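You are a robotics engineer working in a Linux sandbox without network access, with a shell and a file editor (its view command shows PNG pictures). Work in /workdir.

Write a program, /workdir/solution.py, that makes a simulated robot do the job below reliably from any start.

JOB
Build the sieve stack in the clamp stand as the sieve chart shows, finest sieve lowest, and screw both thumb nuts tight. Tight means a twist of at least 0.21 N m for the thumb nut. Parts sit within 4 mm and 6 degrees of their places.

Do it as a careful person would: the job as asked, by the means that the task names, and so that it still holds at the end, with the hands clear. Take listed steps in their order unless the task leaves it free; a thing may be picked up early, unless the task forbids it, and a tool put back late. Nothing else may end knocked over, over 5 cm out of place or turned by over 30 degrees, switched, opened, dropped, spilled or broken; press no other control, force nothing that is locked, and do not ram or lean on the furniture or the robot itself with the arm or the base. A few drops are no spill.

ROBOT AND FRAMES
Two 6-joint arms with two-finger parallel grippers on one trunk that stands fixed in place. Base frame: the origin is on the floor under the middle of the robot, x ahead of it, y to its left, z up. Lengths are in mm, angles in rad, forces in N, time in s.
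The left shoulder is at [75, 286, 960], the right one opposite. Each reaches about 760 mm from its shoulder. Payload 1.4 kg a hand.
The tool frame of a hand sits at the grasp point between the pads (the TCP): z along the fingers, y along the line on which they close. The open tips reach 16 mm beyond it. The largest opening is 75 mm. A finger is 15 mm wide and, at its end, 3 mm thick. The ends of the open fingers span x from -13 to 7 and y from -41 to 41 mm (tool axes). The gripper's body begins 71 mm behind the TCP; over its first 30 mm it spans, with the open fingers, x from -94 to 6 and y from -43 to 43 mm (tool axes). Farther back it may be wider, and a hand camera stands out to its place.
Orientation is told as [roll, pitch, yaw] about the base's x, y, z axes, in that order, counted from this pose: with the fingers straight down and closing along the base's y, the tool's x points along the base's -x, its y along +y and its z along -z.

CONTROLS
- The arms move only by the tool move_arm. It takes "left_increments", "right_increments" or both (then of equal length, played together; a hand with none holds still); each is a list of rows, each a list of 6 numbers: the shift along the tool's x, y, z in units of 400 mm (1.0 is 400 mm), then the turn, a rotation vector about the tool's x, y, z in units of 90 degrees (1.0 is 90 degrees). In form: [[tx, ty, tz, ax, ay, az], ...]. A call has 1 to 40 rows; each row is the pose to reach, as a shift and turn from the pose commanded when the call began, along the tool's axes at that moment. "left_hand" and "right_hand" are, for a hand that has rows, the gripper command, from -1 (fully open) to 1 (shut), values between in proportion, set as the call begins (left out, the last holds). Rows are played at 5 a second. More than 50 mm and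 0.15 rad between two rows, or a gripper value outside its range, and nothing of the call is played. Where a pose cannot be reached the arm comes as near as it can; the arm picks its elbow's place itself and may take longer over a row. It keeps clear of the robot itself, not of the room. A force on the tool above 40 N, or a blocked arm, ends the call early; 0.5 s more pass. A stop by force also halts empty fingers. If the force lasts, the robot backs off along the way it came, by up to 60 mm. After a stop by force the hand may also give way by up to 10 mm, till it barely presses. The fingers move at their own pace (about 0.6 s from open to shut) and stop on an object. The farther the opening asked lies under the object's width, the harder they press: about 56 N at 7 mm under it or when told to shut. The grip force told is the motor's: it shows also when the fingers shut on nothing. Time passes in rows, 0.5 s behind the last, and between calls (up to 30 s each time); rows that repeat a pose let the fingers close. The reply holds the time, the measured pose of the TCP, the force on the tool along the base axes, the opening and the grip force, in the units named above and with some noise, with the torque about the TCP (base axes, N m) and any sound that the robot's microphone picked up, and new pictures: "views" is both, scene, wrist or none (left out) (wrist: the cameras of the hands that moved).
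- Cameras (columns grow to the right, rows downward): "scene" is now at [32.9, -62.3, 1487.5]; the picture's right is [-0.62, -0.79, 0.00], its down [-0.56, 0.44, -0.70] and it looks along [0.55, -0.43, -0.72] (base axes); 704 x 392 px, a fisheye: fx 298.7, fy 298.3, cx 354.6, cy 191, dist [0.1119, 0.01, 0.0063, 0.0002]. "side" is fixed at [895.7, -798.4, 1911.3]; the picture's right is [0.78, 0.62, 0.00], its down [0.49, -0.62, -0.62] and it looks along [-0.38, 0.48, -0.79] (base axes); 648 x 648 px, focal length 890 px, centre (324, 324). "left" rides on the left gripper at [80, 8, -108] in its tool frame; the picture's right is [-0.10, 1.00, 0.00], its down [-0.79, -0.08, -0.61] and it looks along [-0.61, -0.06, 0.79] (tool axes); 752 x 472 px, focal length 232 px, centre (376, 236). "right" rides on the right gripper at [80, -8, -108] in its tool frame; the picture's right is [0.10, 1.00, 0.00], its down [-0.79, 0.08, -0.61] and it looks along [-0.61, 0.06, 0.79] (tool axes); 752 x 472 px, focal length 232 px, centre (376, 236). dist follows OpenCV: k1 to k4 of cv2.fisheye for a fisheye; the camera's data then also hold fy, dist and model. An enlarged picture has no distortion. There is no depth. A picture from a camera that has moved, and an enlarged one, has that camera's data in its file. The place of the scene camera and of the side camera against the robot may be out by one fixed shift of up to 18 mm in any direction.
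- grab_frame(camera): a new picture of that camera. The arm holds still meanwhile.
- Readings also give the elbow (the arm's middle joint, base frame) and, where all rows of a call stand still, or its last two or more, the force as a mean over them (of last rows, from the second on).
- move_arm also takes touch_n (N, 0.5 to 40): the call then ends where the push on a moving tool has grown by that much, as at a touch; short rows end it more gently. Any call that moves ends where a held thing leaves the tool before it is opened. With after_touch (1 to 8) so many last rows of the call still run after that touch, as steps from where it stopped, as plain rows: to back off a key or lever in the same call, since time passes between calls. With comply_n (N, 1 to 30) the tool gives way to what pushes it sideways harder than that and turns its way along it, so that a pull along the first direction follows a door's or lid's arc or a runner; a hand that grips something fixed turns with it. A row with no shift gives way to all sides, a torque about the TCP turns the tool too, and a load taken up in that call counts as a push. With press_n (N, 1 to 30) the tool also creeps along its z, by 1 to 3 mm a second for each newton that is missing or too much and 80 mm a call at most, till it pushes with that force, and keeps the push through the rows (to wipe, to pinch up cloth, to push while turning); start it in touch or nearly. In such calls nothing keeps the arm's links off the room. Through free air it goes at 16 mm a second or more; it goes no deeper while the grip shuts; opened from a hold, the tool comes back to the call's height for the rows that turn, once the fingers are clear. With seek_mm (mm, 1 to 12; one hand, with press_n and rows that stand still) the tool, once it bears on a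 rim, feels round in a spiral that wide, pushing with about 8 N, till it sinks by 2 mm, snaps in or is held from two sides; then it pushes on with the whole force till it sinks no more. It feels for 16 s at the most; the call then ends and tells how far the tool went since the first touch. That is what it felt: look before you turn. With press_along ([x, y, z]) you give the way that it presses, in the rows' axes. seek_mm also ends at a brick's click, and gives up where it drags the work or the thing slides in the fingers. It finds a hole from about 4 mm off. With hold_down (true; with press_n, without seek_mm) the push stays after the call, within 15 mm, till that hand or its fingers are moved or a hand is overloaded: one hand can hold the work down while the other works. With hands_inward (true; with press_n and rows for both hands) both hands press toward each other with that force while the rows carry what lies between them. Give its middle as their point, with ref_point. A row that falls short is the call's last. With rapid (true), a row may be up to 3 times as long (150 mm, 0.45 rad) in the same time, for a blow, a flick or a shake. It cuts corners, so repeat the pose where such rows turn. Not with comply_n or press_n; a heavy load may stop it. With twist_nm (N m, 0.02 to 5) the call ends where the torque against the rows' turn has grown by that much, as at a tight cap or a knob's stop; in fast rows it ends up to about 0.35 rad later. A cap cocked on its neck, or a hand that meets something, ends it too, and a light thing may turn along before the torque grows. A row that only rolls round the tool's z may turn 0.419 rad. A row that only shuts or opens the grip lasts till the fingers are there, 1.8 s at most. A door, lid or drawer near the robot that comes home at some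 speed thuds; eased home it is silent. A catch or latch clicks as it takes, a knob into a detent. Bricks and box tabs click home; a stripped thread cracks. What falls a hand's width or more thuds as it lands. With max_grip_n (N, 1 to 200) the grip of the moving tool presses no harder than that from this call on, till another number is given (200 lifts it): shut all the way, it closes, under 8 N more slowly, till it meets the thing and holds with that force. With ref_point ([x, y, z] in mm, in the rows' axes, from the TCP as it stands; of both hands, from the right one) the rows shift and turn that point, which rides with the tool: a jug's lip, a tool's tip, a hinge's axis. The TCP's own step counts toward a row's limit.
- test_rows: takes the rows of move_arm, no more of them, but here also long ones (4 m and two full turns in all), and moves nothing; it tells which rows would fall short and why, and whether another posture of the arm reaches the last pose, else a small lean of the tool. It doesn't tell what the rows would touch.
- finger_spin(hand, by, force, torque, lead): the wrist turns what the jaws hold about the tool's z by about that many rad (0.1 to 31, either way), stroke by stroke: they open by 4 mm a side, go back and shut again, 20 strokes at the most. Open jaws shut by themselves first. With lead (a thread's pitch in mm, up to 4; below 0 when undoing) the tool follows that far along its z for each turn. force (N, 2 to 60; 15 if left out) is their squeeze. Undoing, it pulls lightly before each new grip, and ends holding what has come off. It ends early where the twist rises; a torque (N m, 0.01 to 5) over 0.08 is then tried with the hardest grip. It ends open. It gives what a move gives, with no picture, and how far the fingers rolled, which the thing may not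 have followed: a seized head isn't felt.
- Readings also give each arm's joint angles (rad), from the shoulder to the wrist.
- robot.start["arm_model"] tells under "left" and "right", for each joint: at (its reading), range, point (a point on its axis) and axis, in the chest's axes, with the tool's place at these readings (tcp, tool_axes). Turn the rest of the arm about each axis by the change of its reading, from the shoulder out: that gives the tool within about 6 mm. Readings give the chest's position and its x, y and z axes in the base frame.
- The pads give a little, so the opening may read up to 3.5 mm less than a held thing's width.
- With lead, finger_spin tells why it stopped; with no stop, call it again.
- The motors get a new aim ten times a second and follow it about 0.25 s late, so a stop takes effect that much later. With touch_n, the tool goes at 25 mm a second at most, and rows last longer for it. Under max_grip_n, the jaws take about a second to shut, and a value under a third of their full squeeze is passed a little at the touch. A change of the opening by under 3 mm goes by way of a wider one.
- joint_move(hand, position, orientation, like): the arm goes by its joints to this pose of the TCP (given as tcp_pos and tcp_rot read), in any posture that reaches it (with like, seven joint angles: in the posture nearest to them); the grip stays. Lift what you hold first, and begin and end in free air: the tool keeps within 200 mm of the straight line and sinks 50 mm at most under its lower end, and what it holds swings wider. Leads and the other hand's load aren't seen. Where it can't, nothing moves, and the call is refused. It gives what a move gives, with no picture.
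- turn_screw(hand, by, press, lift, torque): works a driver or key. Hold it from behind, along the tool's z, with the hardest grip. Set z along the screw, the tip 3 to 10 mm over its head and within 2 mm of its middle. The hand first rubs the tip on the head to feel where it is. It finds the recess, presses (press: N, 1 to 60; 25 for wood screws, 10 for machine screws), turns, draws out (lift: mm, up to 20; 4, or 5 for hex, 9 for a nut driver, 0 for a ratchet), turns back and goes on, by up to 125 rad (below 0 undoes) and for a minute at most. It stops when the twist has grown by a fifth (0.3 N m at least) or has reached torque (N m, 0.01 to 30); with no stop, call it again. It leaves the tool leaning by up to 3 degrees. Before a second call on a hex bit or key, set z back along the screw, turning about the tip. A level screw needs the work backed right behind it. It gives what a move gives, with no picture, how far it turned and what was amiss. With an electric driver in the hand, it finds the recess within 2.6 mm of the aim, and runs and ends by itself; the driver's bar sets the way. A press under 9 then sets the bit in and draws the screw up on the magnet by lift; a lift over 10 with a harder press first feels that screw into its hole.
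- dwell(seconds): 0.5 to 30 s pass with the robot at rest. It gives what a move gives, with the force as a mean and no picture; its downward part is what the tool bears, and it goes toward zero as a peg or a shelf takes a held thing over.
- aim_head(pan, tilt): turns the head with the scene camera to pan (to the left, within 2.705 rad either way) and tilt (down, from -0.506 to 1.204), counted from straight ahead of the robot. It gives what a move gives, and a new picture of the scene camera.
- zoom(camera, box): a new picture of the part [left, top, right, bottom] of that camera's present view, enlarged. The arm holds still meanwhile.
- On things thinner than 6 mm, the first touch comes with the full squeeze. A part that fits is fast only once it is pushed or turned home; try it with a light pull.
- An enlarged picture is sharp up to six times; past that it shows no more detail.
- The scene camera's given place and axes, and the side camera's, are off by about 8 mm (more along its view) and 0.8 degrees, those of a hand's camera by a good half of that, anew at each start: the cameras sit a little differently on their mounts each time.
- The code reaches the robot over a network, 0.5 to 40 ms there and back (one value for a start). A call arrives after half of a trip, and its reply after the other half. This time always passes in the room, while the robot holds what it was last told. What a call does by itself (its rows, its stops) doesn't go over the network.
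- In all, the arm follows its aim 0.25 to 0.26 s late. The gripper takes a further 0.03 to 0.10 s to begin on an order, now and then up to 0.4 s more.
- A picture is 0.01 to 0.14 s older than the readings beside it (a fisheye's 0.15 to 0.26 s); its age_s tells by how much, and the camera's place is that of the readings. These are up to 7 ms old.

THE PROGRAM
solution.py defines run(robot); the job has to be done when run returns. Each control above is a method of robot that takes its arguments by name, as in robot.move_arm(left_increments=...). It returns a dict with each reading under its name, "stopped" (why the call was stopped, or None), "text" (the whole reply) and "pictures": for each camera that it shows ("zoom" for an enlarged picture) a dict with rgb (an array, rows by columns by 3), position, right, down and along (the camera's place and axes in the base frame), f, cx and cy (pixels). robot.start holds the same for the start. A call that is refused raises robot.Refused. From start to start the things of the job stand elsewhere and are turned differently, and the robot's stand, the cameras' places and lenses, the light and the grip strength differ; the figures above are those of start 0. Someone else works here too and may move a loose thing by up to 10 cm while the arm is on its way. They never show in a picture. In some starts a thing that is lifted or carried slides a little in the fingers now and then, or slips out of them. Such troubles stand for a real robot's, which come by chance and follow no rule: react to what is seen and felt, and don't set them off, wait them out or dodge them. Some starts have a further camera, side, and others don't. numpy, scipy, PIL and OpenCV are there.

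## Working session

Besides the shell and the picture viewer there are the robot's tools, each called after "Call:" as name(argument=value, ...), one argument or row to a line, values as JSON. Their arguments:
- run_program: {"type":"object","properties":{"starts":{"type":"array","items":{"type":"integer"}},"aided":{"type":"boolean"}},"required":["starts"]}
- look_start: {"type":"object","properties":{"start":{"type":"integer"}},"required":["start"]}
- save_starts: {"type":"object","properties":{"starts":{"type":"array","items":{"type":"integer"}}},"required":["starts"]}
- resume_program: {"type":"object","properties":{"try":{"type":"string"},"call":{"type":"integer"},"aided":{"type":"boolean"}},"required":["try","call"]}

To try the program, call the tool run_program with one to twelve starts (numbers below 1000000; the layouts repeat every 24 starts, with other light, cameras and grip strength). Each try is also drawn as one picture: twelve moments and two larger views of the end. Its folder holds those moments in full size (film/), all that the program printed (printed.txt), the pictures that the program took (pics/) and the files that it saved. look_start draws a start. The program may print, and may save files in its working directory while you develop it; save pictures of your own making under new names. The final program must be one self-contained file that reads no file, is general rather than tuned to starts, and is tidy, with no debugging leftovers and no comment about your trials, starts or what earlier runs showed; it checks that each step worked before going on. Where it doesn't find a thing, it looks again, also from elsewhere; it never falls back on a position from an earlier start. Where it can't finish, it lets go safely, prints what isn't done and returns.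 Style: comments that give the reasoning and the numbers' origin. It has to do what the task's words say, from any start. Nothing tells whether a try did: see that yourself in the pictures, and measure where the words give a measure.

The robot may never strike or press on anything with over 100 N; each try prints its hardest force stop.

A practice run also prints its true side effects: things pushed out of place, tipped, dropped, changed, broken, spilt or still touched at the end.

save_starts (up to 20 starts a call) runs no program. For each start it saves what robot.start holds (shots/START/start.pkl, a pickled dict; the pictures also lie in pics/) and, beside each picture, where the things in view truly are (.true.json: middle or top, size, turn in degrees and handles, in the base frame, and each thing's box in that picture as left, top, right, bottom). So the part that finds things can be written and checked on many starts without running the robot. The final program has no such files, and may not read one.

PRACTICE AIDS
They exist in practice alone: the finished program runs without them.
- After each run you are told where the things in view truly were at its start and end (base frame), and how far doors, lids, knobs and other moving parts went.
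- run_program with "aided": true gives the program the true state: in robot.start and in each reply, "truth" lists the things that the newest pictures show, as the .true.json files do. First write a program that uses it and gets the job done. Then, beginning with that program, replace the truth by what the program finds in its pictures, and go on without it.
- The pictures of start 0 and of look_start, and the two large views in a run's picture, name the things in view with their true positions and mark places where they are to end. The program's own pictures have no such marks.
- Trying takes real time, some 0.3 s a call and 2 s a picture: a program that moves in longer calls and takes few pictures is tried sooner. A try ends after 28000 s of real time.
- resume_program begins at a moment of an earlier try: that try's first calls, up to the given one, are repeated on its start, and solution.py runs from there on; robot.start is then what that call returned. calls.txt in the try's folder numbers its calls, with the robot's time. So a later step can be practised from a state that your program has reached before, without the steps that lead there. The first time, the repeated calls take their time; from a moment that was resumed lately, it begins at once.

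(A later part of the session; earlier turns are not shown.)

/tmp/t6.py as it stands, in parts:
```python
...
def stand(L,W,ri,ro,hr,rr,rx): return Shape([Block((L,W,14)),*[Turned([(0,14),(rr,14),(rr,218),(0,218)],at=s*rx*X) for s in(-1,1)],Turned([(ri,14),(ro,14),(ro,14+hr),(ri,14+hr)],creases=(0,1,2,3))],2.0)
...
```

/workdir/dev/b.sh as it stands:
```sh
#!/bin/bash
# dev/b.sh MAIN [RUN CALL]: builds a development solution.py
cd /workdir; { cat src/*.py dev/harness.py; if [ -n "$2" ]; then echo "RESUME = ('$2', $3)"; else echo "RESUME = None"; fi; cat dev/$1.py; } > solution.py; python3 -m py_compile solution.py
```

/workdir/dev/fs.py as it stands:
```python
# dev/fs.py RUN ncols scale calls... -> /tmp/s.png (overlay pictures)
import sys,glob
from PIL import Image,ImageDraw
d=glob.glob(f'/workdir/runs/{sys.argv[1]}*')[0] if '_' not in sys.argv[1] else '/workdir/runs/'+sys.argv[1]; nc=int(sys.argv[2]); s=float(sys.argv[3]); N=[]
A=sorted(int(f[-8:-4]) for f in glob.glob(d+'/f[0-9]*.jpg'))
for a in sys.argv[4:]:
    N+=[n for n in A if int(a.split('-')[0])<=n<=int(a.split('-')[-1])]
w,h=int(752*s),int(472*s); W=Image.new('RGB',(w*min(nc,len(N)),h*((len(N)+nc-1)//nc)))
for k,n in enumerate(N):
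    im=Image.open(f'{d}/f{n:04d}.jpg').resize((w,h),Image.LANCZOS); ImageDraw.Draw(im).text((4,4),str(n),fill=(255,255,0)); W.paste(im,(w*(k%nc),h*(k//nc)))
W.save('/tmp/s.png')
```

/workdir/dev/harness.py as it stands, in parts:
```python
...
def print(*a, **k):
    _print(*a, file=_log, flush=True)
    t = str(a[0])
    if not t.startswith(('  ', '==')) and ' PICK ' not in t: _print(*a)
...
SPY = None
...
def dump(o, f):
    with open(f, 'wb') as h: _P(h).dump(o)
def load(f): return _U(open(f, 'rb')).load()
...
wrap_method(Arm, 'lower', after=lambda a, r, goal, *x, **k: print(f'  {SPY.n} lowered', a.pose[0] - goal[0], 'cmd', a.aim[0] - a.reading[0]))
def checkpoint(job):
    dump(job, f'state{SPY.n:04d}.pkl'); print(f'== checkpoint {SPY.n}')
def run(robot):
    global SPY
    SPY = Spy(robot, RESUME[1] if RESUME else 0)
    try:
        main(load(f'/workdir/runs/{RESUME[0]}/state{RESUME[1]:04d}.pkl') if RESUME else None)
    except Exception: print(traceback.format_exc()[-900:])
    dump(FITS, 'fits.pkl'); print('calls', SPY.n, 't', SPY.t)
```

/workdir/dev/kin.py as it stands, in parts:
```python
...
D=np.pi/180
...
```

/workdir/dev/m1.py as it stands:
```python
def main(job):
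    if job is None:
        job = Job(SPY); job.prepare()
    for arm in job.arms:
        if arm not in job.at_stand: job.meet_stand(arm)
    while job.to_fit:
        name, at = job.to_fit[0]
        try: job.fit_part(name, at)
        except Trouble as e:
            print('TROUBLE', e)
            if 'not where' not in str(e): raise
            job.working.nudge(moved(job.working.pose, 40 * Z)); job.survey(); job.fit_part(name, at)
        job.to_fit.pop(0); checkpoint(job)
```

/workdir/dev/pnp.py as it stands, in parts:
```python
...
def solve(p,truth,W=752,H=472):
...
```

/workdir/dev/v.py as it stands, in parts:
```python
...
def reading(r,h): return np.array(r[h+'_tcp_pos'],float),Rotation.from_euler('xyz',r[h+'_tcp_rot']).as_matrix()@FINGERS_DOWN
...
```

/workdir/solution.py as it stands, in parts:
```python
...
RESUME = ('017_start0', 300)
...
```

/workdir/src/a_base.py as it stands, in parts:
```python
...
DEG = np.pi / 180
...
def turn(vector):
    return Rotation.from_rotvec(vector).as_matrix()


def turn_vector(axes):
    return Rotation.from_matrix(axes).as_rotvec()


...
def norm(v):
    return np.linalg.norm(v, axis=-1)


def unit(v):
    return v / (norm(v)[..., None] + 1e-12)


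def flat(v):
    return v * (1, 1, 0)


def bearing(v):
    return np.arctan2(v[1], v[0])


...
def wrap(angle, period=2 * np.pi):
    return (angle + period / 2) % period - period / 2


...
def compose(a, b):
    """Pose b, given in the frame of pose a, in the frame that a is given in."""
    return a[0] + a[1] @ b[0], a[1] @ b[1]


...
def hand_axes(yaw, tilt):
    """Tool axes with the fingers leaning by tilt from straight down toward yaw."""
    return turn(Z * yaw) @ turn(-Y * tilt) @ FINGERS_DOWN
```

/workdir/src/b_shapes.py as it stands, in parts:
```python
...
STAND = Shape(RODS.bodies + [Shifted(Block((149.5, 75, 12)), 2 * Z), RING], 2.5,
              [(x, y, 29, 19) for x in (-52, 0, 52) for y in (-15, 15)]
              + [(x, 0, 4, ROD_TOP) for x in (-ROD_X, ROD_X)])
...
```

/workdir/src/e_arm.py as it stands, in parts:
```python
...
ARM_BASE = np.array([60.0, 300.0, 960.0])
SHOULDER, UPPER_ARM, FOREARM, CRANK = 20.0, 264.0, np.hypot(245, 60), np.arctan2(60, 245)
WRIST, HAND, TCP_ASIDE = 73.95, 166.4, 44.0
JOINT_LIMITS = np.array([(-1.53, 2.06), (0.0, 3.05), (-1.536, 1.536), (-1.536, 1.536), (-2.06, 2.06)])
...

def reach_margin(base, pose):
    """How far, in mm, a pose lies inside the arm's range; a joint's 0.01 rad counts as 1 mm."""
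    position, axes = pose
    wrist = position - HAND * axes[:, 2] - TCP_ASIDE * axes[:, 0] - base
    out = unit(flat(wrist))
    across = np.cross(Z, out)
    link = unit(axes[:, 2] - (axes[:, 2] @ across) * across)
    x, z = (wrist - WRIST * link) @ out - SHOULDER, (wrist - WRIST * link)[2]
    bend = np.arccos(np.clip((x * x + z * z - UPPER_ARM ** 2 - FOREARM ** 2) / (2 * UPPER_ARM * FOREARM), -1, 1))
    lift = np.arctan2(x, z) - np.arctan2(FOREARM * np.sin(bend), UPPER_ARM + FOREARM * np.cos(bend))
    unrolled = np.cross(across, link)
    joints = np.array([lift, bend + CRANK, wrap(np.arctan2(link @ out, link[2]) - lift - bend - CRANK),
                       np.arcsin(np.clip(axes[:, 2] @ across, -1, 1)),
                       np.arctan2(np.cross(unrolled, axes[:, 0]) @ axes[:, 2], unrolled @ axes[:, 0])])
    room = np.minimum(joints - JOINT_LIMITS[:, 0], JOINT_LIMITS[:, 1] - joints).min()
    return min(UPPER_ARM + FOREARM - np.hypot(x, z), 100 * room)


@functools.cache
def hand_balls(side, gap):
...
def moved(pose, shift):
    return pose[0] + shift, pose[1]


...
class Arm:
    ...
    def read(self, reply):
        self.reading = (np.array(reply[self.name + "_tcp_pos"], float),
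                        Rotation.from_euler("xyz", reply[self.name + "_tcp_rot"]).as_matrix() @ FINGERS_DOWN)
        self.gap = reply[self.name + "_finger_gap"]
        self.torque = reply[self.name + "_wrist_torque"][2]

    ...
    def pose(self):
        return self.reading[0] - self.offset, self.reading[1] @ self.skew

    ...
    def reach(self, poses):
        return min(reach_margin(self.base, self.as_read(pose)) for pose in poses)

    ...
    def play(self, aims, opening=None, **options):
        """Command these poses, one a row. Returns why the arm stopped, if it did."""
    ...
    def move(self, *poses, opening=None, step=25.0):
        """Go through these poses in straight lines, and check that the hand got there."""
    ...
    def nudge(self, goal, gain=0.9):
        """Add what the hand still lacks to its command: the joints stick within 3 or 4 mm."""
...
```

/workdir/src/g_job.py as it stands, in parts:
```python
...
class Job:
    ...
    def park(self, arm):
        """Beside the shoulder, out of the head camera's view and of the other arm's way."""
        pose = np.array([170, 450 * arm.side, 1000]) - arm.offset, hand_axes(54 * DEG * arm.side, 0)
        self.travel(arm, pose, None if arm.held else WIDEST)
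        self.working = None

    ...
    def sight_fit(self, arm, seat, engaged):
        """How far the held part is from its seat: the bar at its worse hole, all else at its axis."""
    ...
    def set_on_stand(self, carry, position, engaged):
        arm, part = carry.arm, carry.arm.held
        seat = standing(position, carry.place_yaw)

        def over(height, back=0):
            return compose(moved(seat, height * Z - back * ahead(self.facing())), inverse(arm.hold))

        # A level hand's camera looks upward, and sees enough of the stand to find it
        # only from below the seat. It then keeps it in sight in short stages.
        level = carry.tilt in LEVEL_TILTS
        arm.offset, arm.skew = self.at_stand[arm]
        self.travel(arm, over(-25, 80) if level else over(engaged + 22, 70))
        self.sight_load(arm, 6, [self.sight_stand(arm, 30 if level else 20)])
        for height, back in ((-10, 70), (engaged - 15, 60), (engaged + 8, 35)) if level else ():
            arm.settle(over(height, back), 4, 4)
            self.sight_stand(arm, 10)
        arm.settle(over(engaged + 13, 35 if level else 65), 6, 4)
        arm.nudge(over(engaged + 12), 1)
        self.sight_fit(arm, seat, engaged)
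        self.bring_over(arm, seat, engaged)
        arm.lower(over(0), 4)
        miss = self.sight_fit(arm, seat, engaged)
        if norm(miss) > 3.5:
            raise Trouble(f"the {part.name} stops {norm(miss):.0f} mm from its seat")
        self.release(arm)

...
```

View /tmp/s.png

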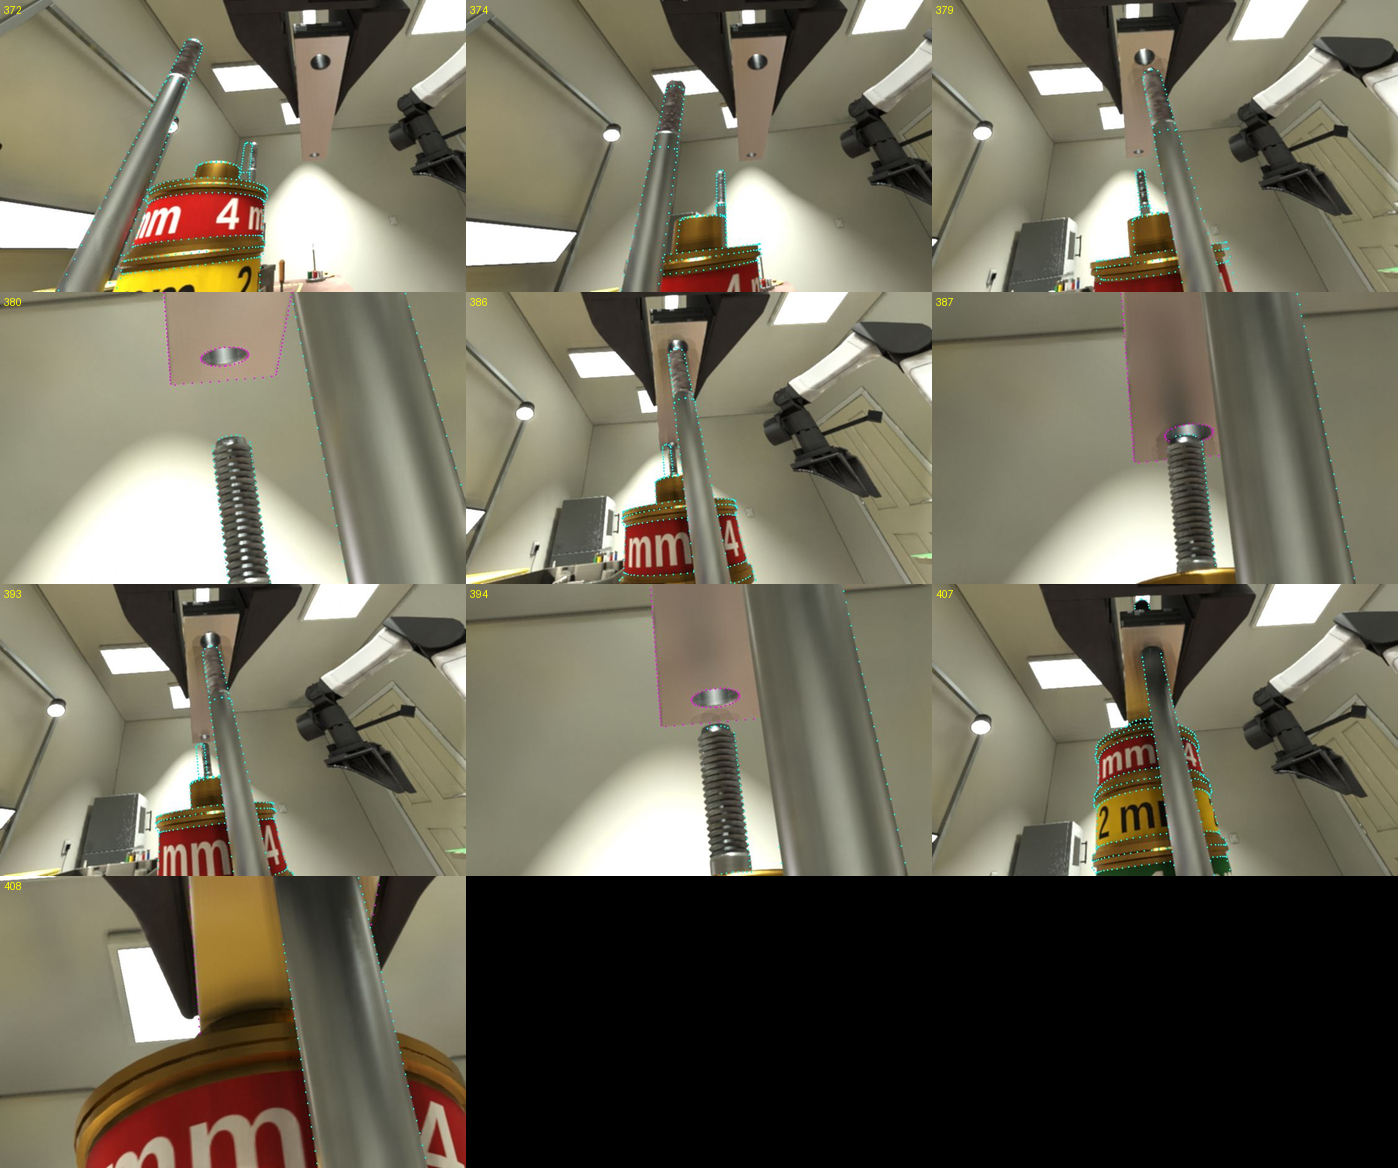

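```bash
cd /workdir && awk '/ 374 ASM/,0' runs/019_start0/log.txt | cut -c1-140 | head -20; python3 - <<'EOF'
p='/workdir/src/g_job.py'; s=open(p).read()
s=s.replace('''        miss = self.sight_fit(arm, seat, engaged)
        if norm(miss) > 3.5:''','''        miss = self.sight_fit(arm, seat, 0)
        if miss[2] > 2.5 or norm(miss) > 6:''')
open(p,'w').write(s)
p='/workdir/dev/m1.py'; s=open(p).read()
s=s.replace("    for arm in job.arms:\n","""    if RESUME and RESUME[0].startswith('017'):
        for b, d in zip(job.stand.shape.bodies[4:], (0.5, 0.7, 1, 1.4, 1.7, 2, 2, 2.2)): b.at = b.at + d * X @ job.stand.pose[1]
        job.stand.shape.bodies[:4] = STAND.bodies
    for arm in job.arms:
""")
open(p,'w').write(s)
EOF
dev/b.sh m1 017_start0 300
```

```text
  374 ASM r10 s0.47 d [-0.7 -1.7 -0.8] a [-0.5 -0.9 -3.5] 1.9s
  379 ASM r7 s0.48 d [-1.9  6.6 -1.3] a [1.3 0.7 0.6] 0.6s
  380 RODS r3 s0.58 d [ 0.  -0.1 -0.1] a [ 0.1 -0.1  0. ] 0.4s
  380 BAR r3 s0.52 d [-0.1 -0.  -0. ] a [-0.   0.  -0.2] 0.2s
  380 miss [-1.4 -3.3 60.6] lean 2.2 gap 22.9 true [-1. -3. 59.] tilt 2 yaw 89.0 stand [565.0, -140.0] -90.0 0
  386 ASM r7 s0.56 d [ 2.8 -0.6  2.6] a [-0.2 -0.2  2.1] 0.9s
  387 RODS r3 s0.64 d [-2.3 -0.6  0.2] a [ 0.1 -0.  -2.1] 0.4s
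  387 BAR r3 s0.67 d [ 0.1  0.4 -0.4] a [ 0.4 -0.1 -0.1] 0.2s
  387 miss [-1.   1.5 42.6] lean 0.8 gap 22.9 true [-1.  1. 43.] tilt 1 yaw 90.0 stand [565.0, -140.0] -90.0 0
  393 ASM r7 s0.52 d [ 1.7  0.9 -2.3] a [0.4 0.1 2.1] 0.9s
  394 RODS r3 s0.63 d [-2.3 -0.6  0.2] a [-0.   0.  -2.1] 0.4s
  394 BAR r3 s0.62 d [-0.   0.1  0. ] a [ 0.  -0.2 -0. ] 0.2s
  394 miss [-0.6  1.  48.7] lean 0.6 gap 22.9 true [-1. -0. 48.] tilt 1 yaw 90.0 stand [565.0, -140.0] -90.0 0
  406 lowered [ 0.2 -0.4 -0.2] cmd [ 0.9 -0.2  2.5]
  407 ASM r7 s0.60 d [ 1.6 -0.  -0.7] a [0.2 0.1 2.2] 0.5s
  408 RODS r3 s0.79 d [-0.1 -0.4  0.2] a [ 0.1 -0.1 -0. ] 0.3s
  408 BAR r3 s0.76 d [-0.  -0.3 -0.1] a [0.4 0.5 0.1] 0.0s
  408 miss [-4.1  0.5  0.2] lean 0.2 gap 22.9 true [-0. -0.  0.] tilt 0 yaw 90.0 stand [565.0, -140.0] -90.0 0
TROUBLE the bar stops 4 mm from its seat
Traceback (most recent call last):
```

Call:
resume_program(
  try="017_start0",
  call=300,
  aided=true,
)

```text
start 0: the program ran to its end; ended at 797 s after 292 calls; force stops 0; side effects: none; picture: runs/020_start0/film.png
truly, at the start (base frame, mm): sieve pan middle [571.0, 13.0, 790.0], turned -97.0 degrees; test sieve middle [424.0, 1.0, 790.0], turned -14.0 degrees; test sieve middle [468.0, -374.0, 790.0], turned -65.0 degrees; test sieve middle [527.0, 103.0, 790.0], turned -38.0 degrees; test sieve middle [457.0, -93.0, 790.0], turned -123.0 degrees; test sieve middle [560.0, -290.0, 790.0], turned -87.0 degrees; test sieve middle [417.0, 94.0, 790.0], turned -76.0 degrees; sieve lid middle [449.0, -494.0, 786.0], turned 25.0 degrees; clamp bar middle [396.0, -223.0, 781.0], turned -85.0 degrees; spacer sleeve middle [403.0, -387.0, 783.0], turned -10.0 degrees; spacer sleeve middle [494.0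, -4.0, 783.0], turned -66.0 degrees; thumb nut middle [491.0, -290.0, 782.0], turned -104.0 degrees; thumb nut middle [598.0, -370.0, 782.0], turned -17.0 degrees; clamp stand middle [565.0, -140.0, 898.0], turned -90.0 degrees
truly, at the end (base frame, mm): sieve pan middle [566.0, -140.0, 804.0], turned -122.0 degrees; test sieve middle [566.0, -140.0, 828.0], turned -44.0 degrees; test sieve middle [566.0, -140.0, 852.0], turned -45.0 degrees; test sieve middle [567.0, -140.0, 876.0], turned -72.0 degrees; test sieve middle [567.0, -140.0, 900.0], turned -151.0 degrees; test sieve middle [568.0, -140.0, 924.0], turned -78.0 degrees; test sieve middle [567.0, -140.0, 948.0], turned -103.0 degrees; sieve lid middle [568.0, -140.0, 968.0], turned 71.0 degrees; clamp bar middle [564.0, -140.0, 985.0], turned 90.0 degrees; spacer sleeve middle [565.0, -198.0, 999.0], turned 19.0 degrees; spacer sleeve middle [565.0, -83.0, 999.0], turned -79.0 degrees; thumb nut middle [565.0, -198.0, 1021.0], turned -92.0 degrees; thumb nut middle [565.0, -82.0, 1021.0], turned 13.0 degrees; clamp stand middle [565.0, -140.0, 898.0], turned -90.0 degrees; sieve chart middle [695.0, -256.0, 803.0], turned -89.0 degrees; low spot switch middle [830.0, -199.0, 840.0], turned to 18.0 degrees (shut -18.0, open 18.0)
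truly, parts that move: low spot switch turns from -18 (shut) to 18 (open) degrees: 18 at the start, 18 to 18 on the way, 18 at the end; light bar switch turns from -18 (shut) to 18 (open) degrees: 18 at the start, 18 to 18 on the way, 18 at the end
calls 592 t 797.1
```

```bash
cd /workdir; awk '/PICK sleeve/,0' runs/020_start0/log.txt | grep -E "PICK|miss|lowered|checkp|r5 |r25|!!" | cut -c1-125 | head -60; python3 dev/fs.py 020 4 0.46 545-592
head -3 runs/020_start0/calls.txt; tail -2 runs/020_start0/calls.txt
```

```text
388 t=528 PICK sleeve [ 399.4 -398.6  778.3] right tilt 38 yaw -16/11 ease 15
  391 SLEEVE r25 s0.83 d [-0.8  4.  -0.3] a [-0.9  0.6 -0. ] 0.3s
  398 SLEEVE r5 s0.72 d [ 0.1 -0.1 -0.3] a [ 0.2 -0.2  0. ] 0.1s
  407 miss [ 4.6  1.2 44.5] lean 0.8 gap 18.5 true [ 6.2  1.  44. ] tilt 1 yaw 19.0 stand [565.0, -140.0] -90.0 0
  412 miss [-1.2 -0.4 30.8] lean 0.8 gap 18.5 true [ 1.2 -0.  33. ] tilt 0 yaw 19.0 stand [565.0, -140.0] -90.0 0
  415 miss [-1.4 -0.4 32.5] lean 0.6 gap 18.5 true [ 2.2 -0.  34. ] tilt 0 yaw 19.0 stand [565.0, -140.0] -90.0 0
  422 miss [ 3.6 -0.2 40.4] lean 0.8 gap 18.5 true [ 6.2 -0.  40. ] tilt 2 yaw 20.0 stand [565.0, -140.0] -90.0 0
  427 miss [ 2.4  0.1 33.5] lean 0.3 gap 18.5 true [ 3.2 -0.  33. ] tilt 1 yaw 20.0 stand [565.0, -140.0] -90.0 0
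  432 miss [-1.  -0.7 30.6] lean 0.5 gap 18.5 true [ 1.2 -1.  31. ] tilt 1 yaw 19.0 stand [565.0, -140.0] -90.0 0
  440 lowered [-0.6  0.4 -0.2] cmd [ 3. -1.  3.]
  441 miss [-1.2 -0.5  0.4] lean 0.8 gap 18.5 true [ 1.2 -1.  -1. ] tilt 0 yaw 19.0 stand [565.0, -140.0] -90.0 0
  445 SLEEVE r5 s0.73 d [ 1.1 -0.3 -0.4] a [-0.6 -0.4 -0. ] 0.4s
== checkpoint 445
445 t=603 PICK sleeve [490.9 -10.5 778.3] right tilt 44 yaw 34/23 ease 14
  447 SLEEVE r25 s0.85 d [-2.2  2.4  1.5] a [0.8 0.1 0. ] 0.4s
  454 SLEEVE r5 s0.82 d [-0.2  0.3 -0. ] a [0. 0. 0.] 0.3s
  465 miss [ 5.1 -0.3 47.1] lean 0.9 gap 18.3 true [ 3.8 -1.  48. ] tilt 4 yaw -81.0 stand [565.0, -140.0] -90.0 0
  470 miss [-2.3 -1.8 33.2] lean 0.7 gap 18.3 true [-2.2 -1.  31. ] tilt 2 yaw -80.0 stand [565.0, -140.0] -90.0 0
  474 miss [ 2.4  1.4 32.9] lean 2.7 gap 18.3 true [ 0.8  1.  33. ] tilt 3 yaw -79.0 stand [565.0, -140.0] -90.0 0
  479 miss [ 1.7 -0.4 35.8] lean 0.9 gap 18.3 true [-0.2 -1.  34. ] tilt 1 yaw -79.0 stand [565.0, -140.0] -90.0 0
  483 miss [-1.4 -0.5 29.6] lean 0.1 gap 18.3 true [-2.2 -1.  29. ] tilt 0 yaw -79.0 stand [565.0, -140.0] -90.0 0
  490 lowered [0.4 0.3 0.5] cmd [ 0.5 -0.5  2.2]
  491 miss [ 2.8  0.  -0.8] lean 1.3 gap 18.3 true [-0.2  0.  -1. ] tilt 0 yaw -79.0 stand [565.0, -140.0] -90.0 0
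  495 SLEEVE r5 s0.78 d [ 0.8  0.1 -0. ] a [-0.  -1.1 -0. ] 0.3s
== checkpoint 495
495 t=669 PICK nut [ 488.3 -300.3  778.3] right tilt 38 yaw -0/11 ease 15
  497 NUT r25 s0.72 d [-0.5  2.  -2.2] a [-0.7  0.2  0. ] 0.6s
  504 NUT r5 s0.63 d [-0.6 -0.3 -0.2] a [-0.  -0.3  0. ] 0.1s
  513 miss [ 0.9 -1.2 13.5] lean 1.0 gap 26.4 true [ 3.2 -1.  12.5] tilt 1 yaw -94.0 stand [565.0, -140.0] -90.0 0
  520 miss [ 2.2 -0.4 11.6] lean 0.4 gap 26.4 true [ 4.2 -0.  11.5] tilt 1 yaw -93.0 stand [565.0, -140.0] -90.0 0
  523 miss [ 0.2 -1.1 10.1] lean 0.2 gap 26.4 true [ 2.2 -1.   8.5] tilt 0 yaw -93.0 stand [565.0, -140.0] -90.0 0
  526 miss [ 0.3 -1.1 10.4] lean 0.2 gap 26.4 true [ 2.2 -1.   8.5] tilt 0 yaw -93.0 stand [565.0, -140.0] -90.0 0
  532 lowered [-0.3 -0.2  0.2] cmd [ 5.1 -0.5 -1.8]
  533 miss [-1.9 -0.3  1. ] lean 0.5 gap 26.4 true [ 1.2 -0.  -0.5] tilt 0 yaw -92.0 stand [565.0, -140.0] -90.0 0
  538 NUT r5 s0.73 d [-0.5 -0.3  0.2] a [-0.  -1.1  0. ] 0.3s
== checkpoint 538
538 t=727 PICK nut [ 595.6 -381.3  778.3] right tilt 44 yaw -9/23 ease 14
  540 NUT r25 s0.68 d [-3.6  1.9 -0.5] a [-0.3 -0.3  0. ] 0.3s
  546 NUT r5 s0.70 d [ 0.4  0.5 -0.3] a [-0.1 -0.2  0. ] 0.1s
  556 miss [ 3.   0.1 21.9] lean 0.9 gap 26.1 true [ 2.8  0.  21.5] tilt 1 yaw 13.0 stand [565.0, -140.0] -90.0 0
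  561 miss [ 0.3 -2.2  8.6] lean 0.3 gap 26.1 true [ 0.8 -2.   8.5] tilt 1 yaw 13.0 stand [565.0, -140.0] -90.0 0
  568 miss [ 1.4  0.5 16.7] lean 1.1 gap 26.0 true [ 0.8  1.  16.5] tilt 1 yaw 13.0 stand [565.0, -140.0] -90.0 0
  575 miss [-1.4 -0.5  3.7] lean 0.7 gap 26.0 true [-1.2  0.   3.5] tilt 1 yaw 13.0 stand [565.0, -140.0] -90.0 0
  580 miss [-0.3 -0.2 10.4] lean 0.2 gap 26.0 true [-0.2  0.  10.5] tilt 1 yaw 13.0 stand [565.0, -140.0] -90.0 0
  584 lowered [-0.7 -0.3  0.1] cmd [5.1 1.1 0. ]
  585 miss [-1.3 -0.   0.2] lean 0.6 gap 26.0 true [-1.2  0.  -0.5] tilt 0 yaw 13.0 stand [565.0, -140.0] -90.0 0
  592 NUT r5 s0.67 d [-1.  -0.3  0.2] a [-0.3 -0.8  0. ] 0.3s
== checkpoint 592
1 4.0 s move_arm
2 6.5 s move_arm
3 7.9 s aim_head
591 797.1 s move_arm
592 797.1 s zoom
```

View /tmp/s.png

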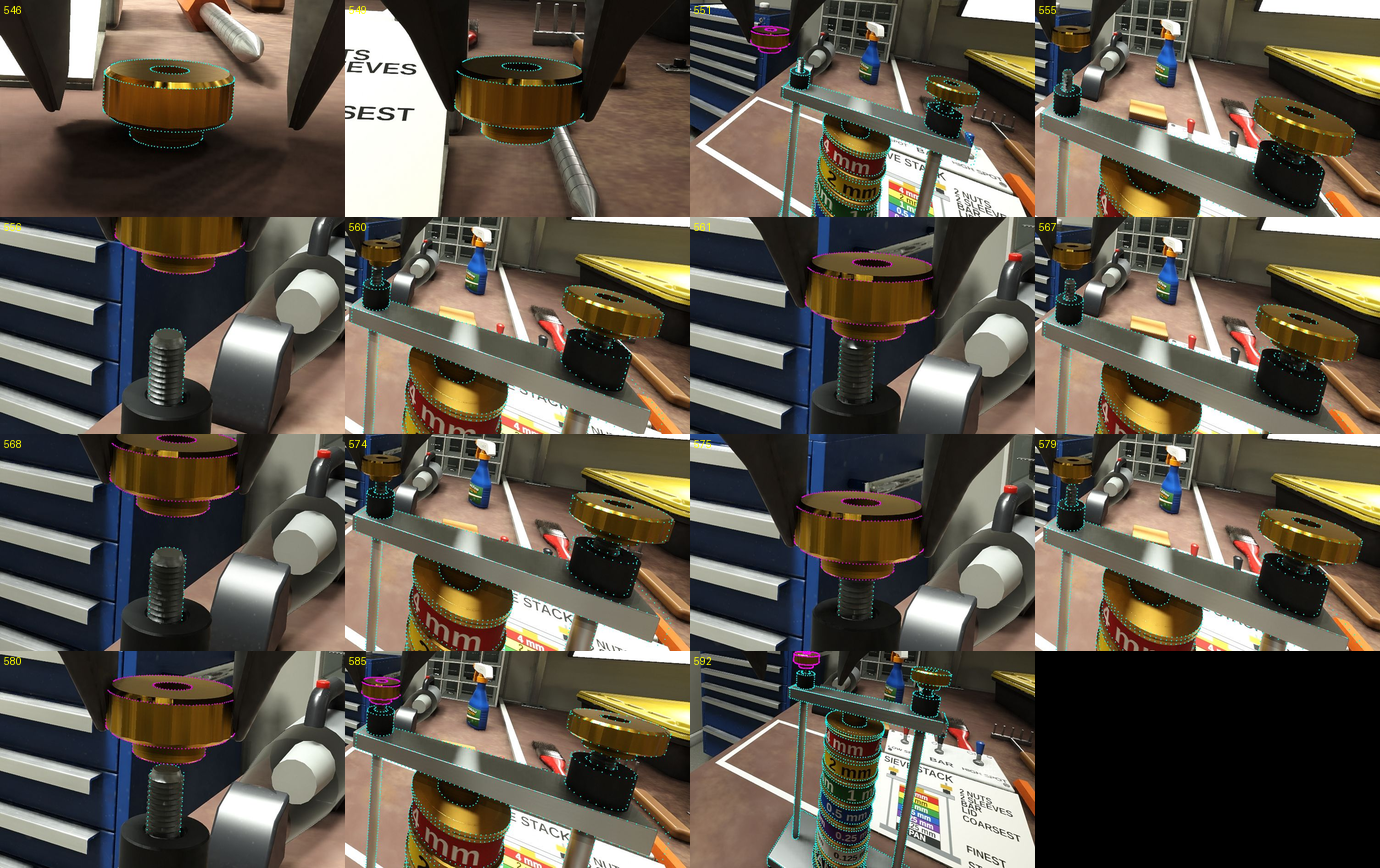

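```bash
cd /workdir && cat dev/kin.py | head -60; cat > /tmp/t.py <<'EOF'
exec(open('/workdir/dev/v.py').read())
def ikq(base,pose):
    position, axes = pose
    wrist = position - HAND * axes[:, 2] - TCP_ASIDE * axes[:, 0] - base
    out = unit(flat(wrist)); across = np.cross(Z, out)
    link = unit(axes[:, 2] - (axes[:, 2] @ across) * across)
    x, z = (wrist - WRIST * link) @ out - SHOULDER, (wrist - WRIST * link)[2]
    bend = np.arccos(np.clip((x * x + z * z - UPPER_ARM ** 2 - FOREARM ** 2) / (2 * UPPER_ARM * FOREARM), -1, 1))
    lift = np.arctan2(x, z) - np.arctan2(FOREARM * np.sin(bend), UPPER_ARM + FOREARM * np.cos(bend))
    unrolled = np.cross(across, link)
    return np.array([bearing(out),lift, bend + CRANK, wrap(np.arctan2(link @ out, link[2]) - lift - bend - CRANK),np.arcsin(np.clip(axes[:, 2] @ across, -1, 1)),np.arctan2(np.cross(unrolled, axes[:, 0]) @ axes[:, 2], unrolled @ axes[:, 0])])
def seq(run,h,s):
    L=pickle.load(open(f'runs/{run}/log.pkl','rb')); st=pickle.load(open(f'shots/{s}/start.pkl','rb'))
    aim=reading(st,h); base=ARM_BASE*(1,1 if h=='left' else -1,1); out=[]
    for n,k,r,t in L:
        if n=='move_arm' and h+'_increments' in k:
            row=np.array(k[h+'_increments'][-1]); aim=compose(aim,(row[:3]*400,turn(row[3:]*90*DEG)))
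            out.append((ikq(base,aim),ikq(base,reading(r,h)),np.array(r[h+'_joint angles'])))
    return out
S=seq('011_start0','right',0)
np.set_printoptions(precision=0,linewidth=200)
print(S[5][1]*1000,S[5][2]*1000)
for a,b in list(zip(S,S[1:]))[150:185]: print('dq',''.join(f'{v:6.0f}' for v in (b[1]-a[1])*1000),'  e',''.join(f'{v:5.0f}' for v in(b[0]-b[1])*1000))
np.set_printoptions(precision=1)
for run,s,h in [('011_start0',0,'right')]+[(f'014_start{s}',s,'right') for s in (1,3,5,7,9,12,14,17,18,22)]:
    S=seq(run,h,s); D=np.diff([x[1] for x in S],axis=0); E=np.array([x[0]-x[1] for x in S])[1:]*1000
    P=np.array([np.median(E[D[:,j]>.006,j]) for j in range(6)]); M=np.array([np.median(E[D[:,j]<-.006,j]) for j in range(6)])
    print(s,len(S),'w',(P-M)/2,'b',(P+M)/2)
EOF
python3 /tmp/t.py
```

```text
import numpy as np
from scipy.spatial.transform import Rotation as Rot
np.set_printoptions(precision=2,suppress=True,linewidth=170)
D=np.pi/180
R0=np.diag([-1.,1,-1])
def rv(v): return Rot.from_rotvec(v).as_matrix()
def tov(R): return Rot.from_matrix(R).as_rotvec()
def axes(yaw,tilt): return rv([0,0,yaw])@rv([0,-tilt,0])@R0
def from_rpy(r): return Rot.from_euler('xyz',r).as_matrix()@R0
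def to_rpy(R): return Rot.from_matrix(R@R0).as_euler('xyz')
BASE={'left':np.array([60.,300,960]),'right':np.array([60.,-300,960])}
L1,L2,BEND=264.,np.hypot(245,60),np.arctan2(60,245)
def ik(h,p,R):
    W=p-166.4*R[:,2]-44*R[:,0]-BASE[h]
    a1=np.arctan2(W[1],W[0]); e=np.array([np.cos(a1),np.sin(a1),0]); n=np.array([-e[1],e[0],0])
    s=R[:,2]@n; a5=np.arcsin(np.clip(s,-1,1)); u=R[:,2]-s*n; u/=np.linalg.norm(u)+1e-12
    J=W-73.95*u; r=J@e-20; z=J[2]; d=np.hypot(r,z)
    c=np.clip((d*d-L1*L1-L2*L2)/(2*L1*L2),-1,1); b=np.arccos(c)
    a2=np.arctan2(r,z)-np.arctan2(L2*np.sin(b),L1+L2*np.cos(b)); a3=b+BEND
    a4=(np.arctan2(u@e,u[2])-a2-a3+np.pi)%(2*np.pi)-np.pi
    x0=np.cross(n,u); a6=np.arctan2(np.cross(x0,R[:,0])@R[:,2],x0@R[:,0])
    return np.array([a1,a2,a3,a4,a5,a6]),L1+L2-d
def ok(h,p,R):
    q,sl=ik(h,p,R)
    if abs(q[3])>1.5 or abs(q[4])>1.45 or abs(q[5])>2.0 or q[2]>3 or q[1]<-1.5 or q[1]>2: return None
    return sl
def fk(h,q):
    e=np.array([np.cos(q[0]),np.sin(q[0]),0]); n=np.array([-e[1],e[0],0]); Z=np.array([0,0,1.])
    d=lambda a:np.sin(a)*e+np.cos(a)*Z
    u=d(q[1]+q[2]+q[3]); W=BASE[h]+20*e+L1*d(q[1])+L2*d(q[1]+q[2]-BEND)+73.95*u
    z=np.cos(q[4])*u+np.sin(q[4])*n; x=rv(z*q[5])@np.cross(n,u)
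    return W+166.4*z+44*x,np.c_[x,np.cross(z,x),z]
[ 547. 1024. 1106.  348.    7.   -6.] [ 546. 1025.    0. 1107.  347. 1564.   -5.]
dq     -1    -1    14   -13     1    -1   e     1    2    9  -24    1   -5
dq     -1     0    11   -17     4    -0   e     2    2    9  -18   -3   -5
dq      1    -9    21   -23     3    -0   e     1    3   13  -11   -6   -5
dq      0     0    -1     1    -0     0   e     1    3    7   -5   -6   -5
dq      1    -0     3    -2    -2     1   e     0    3    4   -3   -3   -6
dq      1    17  -186   164     1     0   e    -1   -0    9    1   -4   -6
dq     46  -409   589  -143   -23    25   e     2  -13   13  -22  -11    9
dq   -840    92   375  -485   126  -174   e    -3    0   -5  -12   12  -10
dq     -1    35    28   -73     5    -4   e    -2    1    4  -12    7   -6
dq     -3    63    50  -120    10    -6   e    -1    1    2  -11    4   -7
dq      1    54    22   -75    -1     1   e    -1   -2    4   -9    2   -8
dq     -1    26    13   -37     2    -2   e    -0    0    4  -15   -1   -7
dq      1     1     2    -7     0    -0   e    -1   -0    2   -8   -2   -7
dq     -1  -125   -70   193    -2    -1   e     0  -10   -0    7    1   -6
dq      0    -4     0     2     1    -1   e     1   -9    4    3   -1   -4
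dq    852   -32    20    25  -144   193   e     1    3    4   -0  -11    8
dq     -9  -115  -469   569    -2    -2   e    -0   -3   -6   31   -3    2
dq    -46   404  -587   196    22   -28   e    -0    7   -3    0    3   -7
dq     -2    -3    51   -22     1    -2   e    -2   -1   -0  -21    5   -8
dq     -2    10   -27     0     3    -2   e    -1    6   -1  -11    2   -6
dq     -1    -5    48   -29    -0    -1   e     1    1   -1  -20    1   -5
dq      1     4   -11     1     1     0   e     1    3   -3  -14    0   -5
dq      3     0     8    -5    -1     0   e    -0    2    1  -21    0   -4
dq      0     0     3    -5    -2     2   e     1    2    6  -24    1   -4
dq     -0    -1    -4    -1     1    -1   e     1    4    0  -14    0   -3
dq     -1    -1     0     1    -1     1   e     2    4    0  -15    1   -4
dq     -1    42  -233   164     1    -3   e     3   13  -13   16   -0   -1
dq     50  -447   646  -157   -19    28   e     2   -2    9  -26  -11   11
dq   -384   170   351   173   857 -1840   e    -1   -1    3   19    7  -38
dq     -2    41    48   -63     3   -35   e     0    1    7  -13    4   -3
dq     -2    55    57  -116     0    -9   e     3    3    1  -11    9    2
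dq      5    42    27   -77     1     5   e     1    8   -6   -2   12    3
dq     -6    36     2   -25     8    -3   e     4    7   -3   -9    8    6
dq      2     1    -1    -2     2     2   e     2    5   -2   -7    5    4
dq     -1  -116   -71   182     0    -1   e     3   -0   -3    4    5    5
0 202 w [ 1.2  4.9  3.4 14.2  8.1  9.1] b [-0.2  1.3  0.1 -4.1 -2.6  1.1]
1 1 w [nan nan nan nan nan nan] b [nan nan nan nan nan nan]
3 1 w [nan nan nan nan nan nan] b [nan nan nan nan nan nan]
5 1 w [nan nan nan nan nan nan] b [nan nan nan nan nan nan]
7 1 w [nan nan nan nan nan nan] b [nan nan nan nan nan nan]
9 1 w [nan nan nan nan nan nan] b [nan nan nan nan nan nan]
12 1 w [nan nan nan nan nan nan] b [nan nan nan nan nan nan]
14 1 w [nan nan nan nan nan nan] b [nan nan nan nan nan nan]
17 1 w [nan nan nan nan nan nan] b [nan nan nan nan nan nan]
18 1 w [nan nan nan nan nan nan] b [nan nan nan nan nan nan]
22 1 w [nan nan nan nan nan nan] b [nan nan nan nan nan nan]
numpy/_core/fromnumeric.py:3860: RuntimeWarning: Mean of empty slice.
  return _methods._mean(a, axis=axis, dtype=dtype,
numpy/_core/_methods.py:144: RuntimeWarning: invalid value encountered in scalar divide
  ret = ret.dtype.type(ret / rcount)
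```

```bash
cd /workdir && python3 - <<'EOF'
p='src/e_arm.py'; s=open(p).read()
a=s.index("def reach_margin"); b=s.index("@functools.cache")
s=s[:a]+'''def posture(base, pose):
    """The six joint angles for a pose, and how many mm more the arm could stretch."""
    position, axes = pose
    wrist = position - HAND * axes[:, 2] - TCP_ASIDE * axes[:, 0] - base
    out = unit(flat(wrist))
    across = np.cross(Z, out)
    link = unit(axes[:, 2] - (axes[:, 2] @ across) * across)
    x, z = (wrist - WRIST * link) @ out - SHOULDER, (wrist - WRIST * link)[2]
    bend = np.arccos(np.clip((x * x + z * z - UPPER_ARM ** 2 - FOREARM ** 2) / (2 * UPPER_ARM * FOREARM), -1, 1))
    lift = np.arctan2(x, z) - np.arctan2(FOREARM * np.sin(bend), UPPER_ARM + FOREARM * np.cos(bend))
    unrolled = np.cross(across, link)
    joints = [bearing(out), lift, bend + CRANK, wrap(np.arctan2(link @ out, link[2]) - lift - bend - CRANK),
              np.arcsin(np.clip(axes[:, 2] @ across, -1, 1)),
              np.arctan2(np.cross(unrolled, axes[:, 0]) @ axes[:, 2], unrolled @ axes[:, 0])]
    return np.array(joints), UPPER_ARM + FOREARM - np.hypot(x, z)


def reach_margin(base, pose):
    """How far, in mm, a pose lies inside the arm's range; a joint's 0.01 rad counts as 1 mm."""
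    joints, stretch = posture(base, pose)
    return min(stretch, 100 * np.minimum(joints[1:] - JOINT_LIMITS[:, 0], JOINT_LIMITS[:, 1] - joints[1:]).min())


'''+s[b:]
open(p,'w').write(s)
p='dev/harness.py'; s=open(p).read()
s=s.replace("def checkpoint(job):","MOVES = []\nwrap_method(Arm, 'play', after=lambda a, r, aims, *x, **k: MOVES.append((SPY.n, a.name, a.aim, a.reading, a.gap, SPY.last[a.name + '_force'], SPY.last[a.name + '_wrist_torque'], len(aims))))\ndef checkpoint(job):").replace("dump(FITS, 'fits.pkl');","dump(FITS, 'fits.pkl'); dump(MOVES, 'moves.pkl');")
open(p,'w').write(s)
EOF
cat > dev/m2.py <<'EOF'
W = np.array([1.5, 5, 4, 15, 9, 9]) * 1e-3
def step(pose, d): return pose[0] + d[:3], turn(d[3:]) @ pose[1]
def rates(arm, pose):
    q = posture(arm.base, pose)[0]
    return np.array([(posture(arm.base, step(pose, d))[0] - q) / 1e-5 for d in np.eye(6) * 1e-5]).T
def nud(arm, goal, mode):
    lack = np.r_[goal[0] - arm.reading[0], turn_vector(goal[1] @ arm.reading[1].T)]; K = rates(arm, arm.reading)
    if mode in (0, 1, 4): d = lack * np.repeat({0: (.9, .5), 1: (.7, .2), 4: (.9, .5)}[mode], 3)
    else:
        A = np.diag(np.repeat((1, 35), 3)); B = K * np.array([10, 40, 30, 100, 60, 10])[:, None]
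        d = np.linalg.solve(A @ A + B.T @ B, A @ A @ lack)
    aim = step(arm.aim, d); rows = [aim] * 3
    if mode in (3, 4):
        v = np.linalg.solve(K, W * (1, 1, -1, 1, -1, 1)); rows = [step(aim, v * k) for k in (1.3, 1.3, -1.1, -1.1, .8, .8, -.5, -.5, 0, 0)]
    if mode == 5: rows = [step(arm.aim, d * k) for k in (.25, .5, .7, .85, 1, 1)]
    arm.play(rows)
    return np.r_[arm.reading[0] - goal[0], turn_vector(arm.reading[1] @ goal[1].T) / DEG]
def main(job):
    job = Job(SPY); L, R = job.arms; job.park(L); rng = np.random.default_rng(0); out = {}
    for pi, (P, yaw, tilt) in enumerate((((600, -420, 1040), -12, 44), ((590, -420, 1040), -62, 84), ((450, -420, 900), -20, 38))):
        base = np.array(P, float), hand_axes(yaw * DEG, tilt * DEG); print('reach', R.reach([base])); R.move(base)
        for rep in range(5):
            for mode in range(6):
                R.nudge(moved(base, rng.normal(size=3) * 3 + 8 * Z), 1)
                out.setdefault((pi, mode), []).append([nud(R, base, mode) for _ in range(4)])
    pickle.dump(out, open('nud.pkl', 'wb'))
    for k, E in out.items():
        E = np.array(E); print(k, 'xy', np.sqrt((E[..., :2] ** 2).sum(-1).mean(0)), 'z', np.sqrt((E[..., 2] ** 2).mean(0)), 'rot', np.sqrt((E[..., 3:] ** 2).sum(-1).mean(0)))
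EOF
dev/b.sh m2
```

```text
(no output)
```

Call:
run_program(
  starts=[4],
  aided=true,
)

```text
start 4: the program ran to its end; ended at 727 s after 454 calls; force stops 0; side effects: none; picture: runs/021_start4/film.png
truly, at the start (base frame, mm): sieve pan middle [509.0, 138.0, 790.0], turned -87.0 degrees; test sieve middle [406.0, 145.0, 790.0], turned -111.0 degrees; test sieve middle [546.0, -213.0, 790.0], turned 87.0 degrees; test sieve middle [543.0, 232.0, 790.0], turned 0.0 degrees; test sieve middle [396.0, 55.0, 790.0], turned -106.0 degrees; test sieve middle [516.0, -115.0, 790.0], turned -95.0 degrees; test sieve middle [447.0, 239.0, 790.0], turned -88.0 degrees; sieve lid middle [371.0, -310.0, 786.0], turned -5.0 degrees; clamp bar middle [372.0, -83.0, 781.0], turned -92.0 degrees; spacer sleeve middle [448.0, -177.0, 783.0], turned -60.0 degrees; spacer sleeve middle [367.0, -216.0, 783.0], turned 123.0 degrees; thumb nut middle [438.0, -98.0, 782.0], turned 20.0 degrees; thumb nut middle [532.0, -351.0, 782.0], turned 110.0 degrees; clamp stand middle [515.0, 10.0, 898.0], turned -90.0 degrees; sieve chart middle [645.0, -54.0, 803.0], turned -91.0 degrees
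truly, at the end (base frame, mm): sieve pan middle [509.0, 138.0, 790.0], turned -87.0 degrees; test sieve middle [406.0, 145.0, 790.0], turned -111.0 degrees; test sieve middle [546.0, -213.0, 790.0], turned 87.0 degrees; test sieve middle [543.0, 232.0, 790.0], turned 0.0 degrees; test sieve middle [396.0, 55.0, 790.0], turned -106.0 degrees; test sieve middle [516.0, -115.0, 790.0], turned -95.0 degrees; test sieve middle [447.0, 239.0, 790.0], turned -88.0 degrees; sieve lid middle [371.0, -310.0, 786.0], turned -5.0 degrees; clamp bar middle [372.0, -83.0, 781.0], turned -92.0 degrees; spacer sleeve middle [448.0, -177.0, 783.0], turned -60.0 degrees; spacer sleeve middle [367.0, -216.0, 783.0], turned 123.0 degrees; thumb nut middle [438.0, -98.0, 782.0], turned 20.0 degrees; thumb nut middle [532.0, -351.0, 782.0], turned 110.0 degrees; soil probe middle [710.0, -250.0, 785.0], turned 0.0 degrees; high spot switch middle [780.0, -171.0, 840.0], turned to 18.0 degrees (shut -18.0, open 18.0); thick metal rod middle [804.0, -659.0, 868.0], turned -16.0 degrees
truly, parts that move: high spot switch turns from -18 (shut) to 18 (open) degrees: 18 at the start, 18 to 18 on the way, 18 at the end
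reach 27.723208635155288
reach 41.68911293504327
reach 98.66994194278709
(0, 0) xy [3.9 1.2 0.8 0.8] z [4.3 2.5 1.  0.7] rot [1.5 0.6 0.4 0.3]
(0, 1) xy [2.7 1.3 0.8 0.7] z [2.2 2.3 1.6 1.1] rot [0.4 0.3 0.4 0.3]
(0, 2) xy [1.8 0.8 0.7 0.8] z [1.7 1.8 1.8 1.3] rot [0.7 1.1 1.1 1. ]
(0, 3) xy [2.9 1.2 1.2 1.1] z [2.1 2.4 1.8 2.9] rot [1.5 1.6 1.3 1.5]
(0, 4) xy [3.1 1.8 1.2 1.4] z [2.7 2.5 2.9 2.9] rot [0.8 0.4 0.6 0.4]
(0, 5) xy [1.6 1.1 0.9 1.3] z [3.7 2.3 1.2 2.2] rot [0.8 1.1 1.1 1.2]
(1, 0) xy [2.3 0.7 0.8 0.5] z [2.7 1.7 0.8 1. ] rot [0.5 0.4 0.4 0.3]
(1, 1) xy [1.  0.8 0.8 0.7] z [4.8 2.  1.  1.2] rot [0.3 0.4 0.3 0.4]
(1, 2) xy [1.5 0.9 0.8 0.6] z [2.7 1.5 0.7 1.2] rot [0.4 0.6 0.5 0.5]
(1, 3) xy [1.6 1.2 1.  0.8] z [1.7 1.8 2.2 2.7] rot [1.2 1.  1.  1.1]
(1, 4) xy [1.  1.4 1.5 1.2] z [2.  2.3 2.6 0.6] rot [0.4 0.4 0.3 0.2]
(1, 5) xy [2.4 1.7 1.1 1.1] z [2.8 2.1 1.5 1. ] rot [0.5 0.7 0.6 0.6]
(2, 0) xy [2.9 1.4 0.8 1. ] z [1.5 0.7 0.8 0.8] rot [0.9 0.6 0.4 0.3]
(2, 1) xy [2.4 0.9 0.7 0.6] z [2.3 1.3 0.4 0.3] rot [0.4 0.4 0.4 0.4]
(2, 2) xy [0.8 0.9 0.8 0.6] z [2.3 0.5 0.5 0.3] rot [0.5 0.7 0.6 0.6]
(2, 3) xy [2.6 1.4 1.8 1.6] z [0.9 1.3 1.6 1.5] rot [1.7 1.5 1.3 1.3]
(2, 4) xy [3.5 1.4 1.5 0.7] z [1.8 0.6 1.5 0.6] rot [0.8 0.4 0.2 0.2]
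(2, 5) xy [1.4 1.2 1.1 1.6] z [2.5 0.9 1.2 1. ] rot [0.7 1.  1.1 0.9]
calls 454 t 726.5
```

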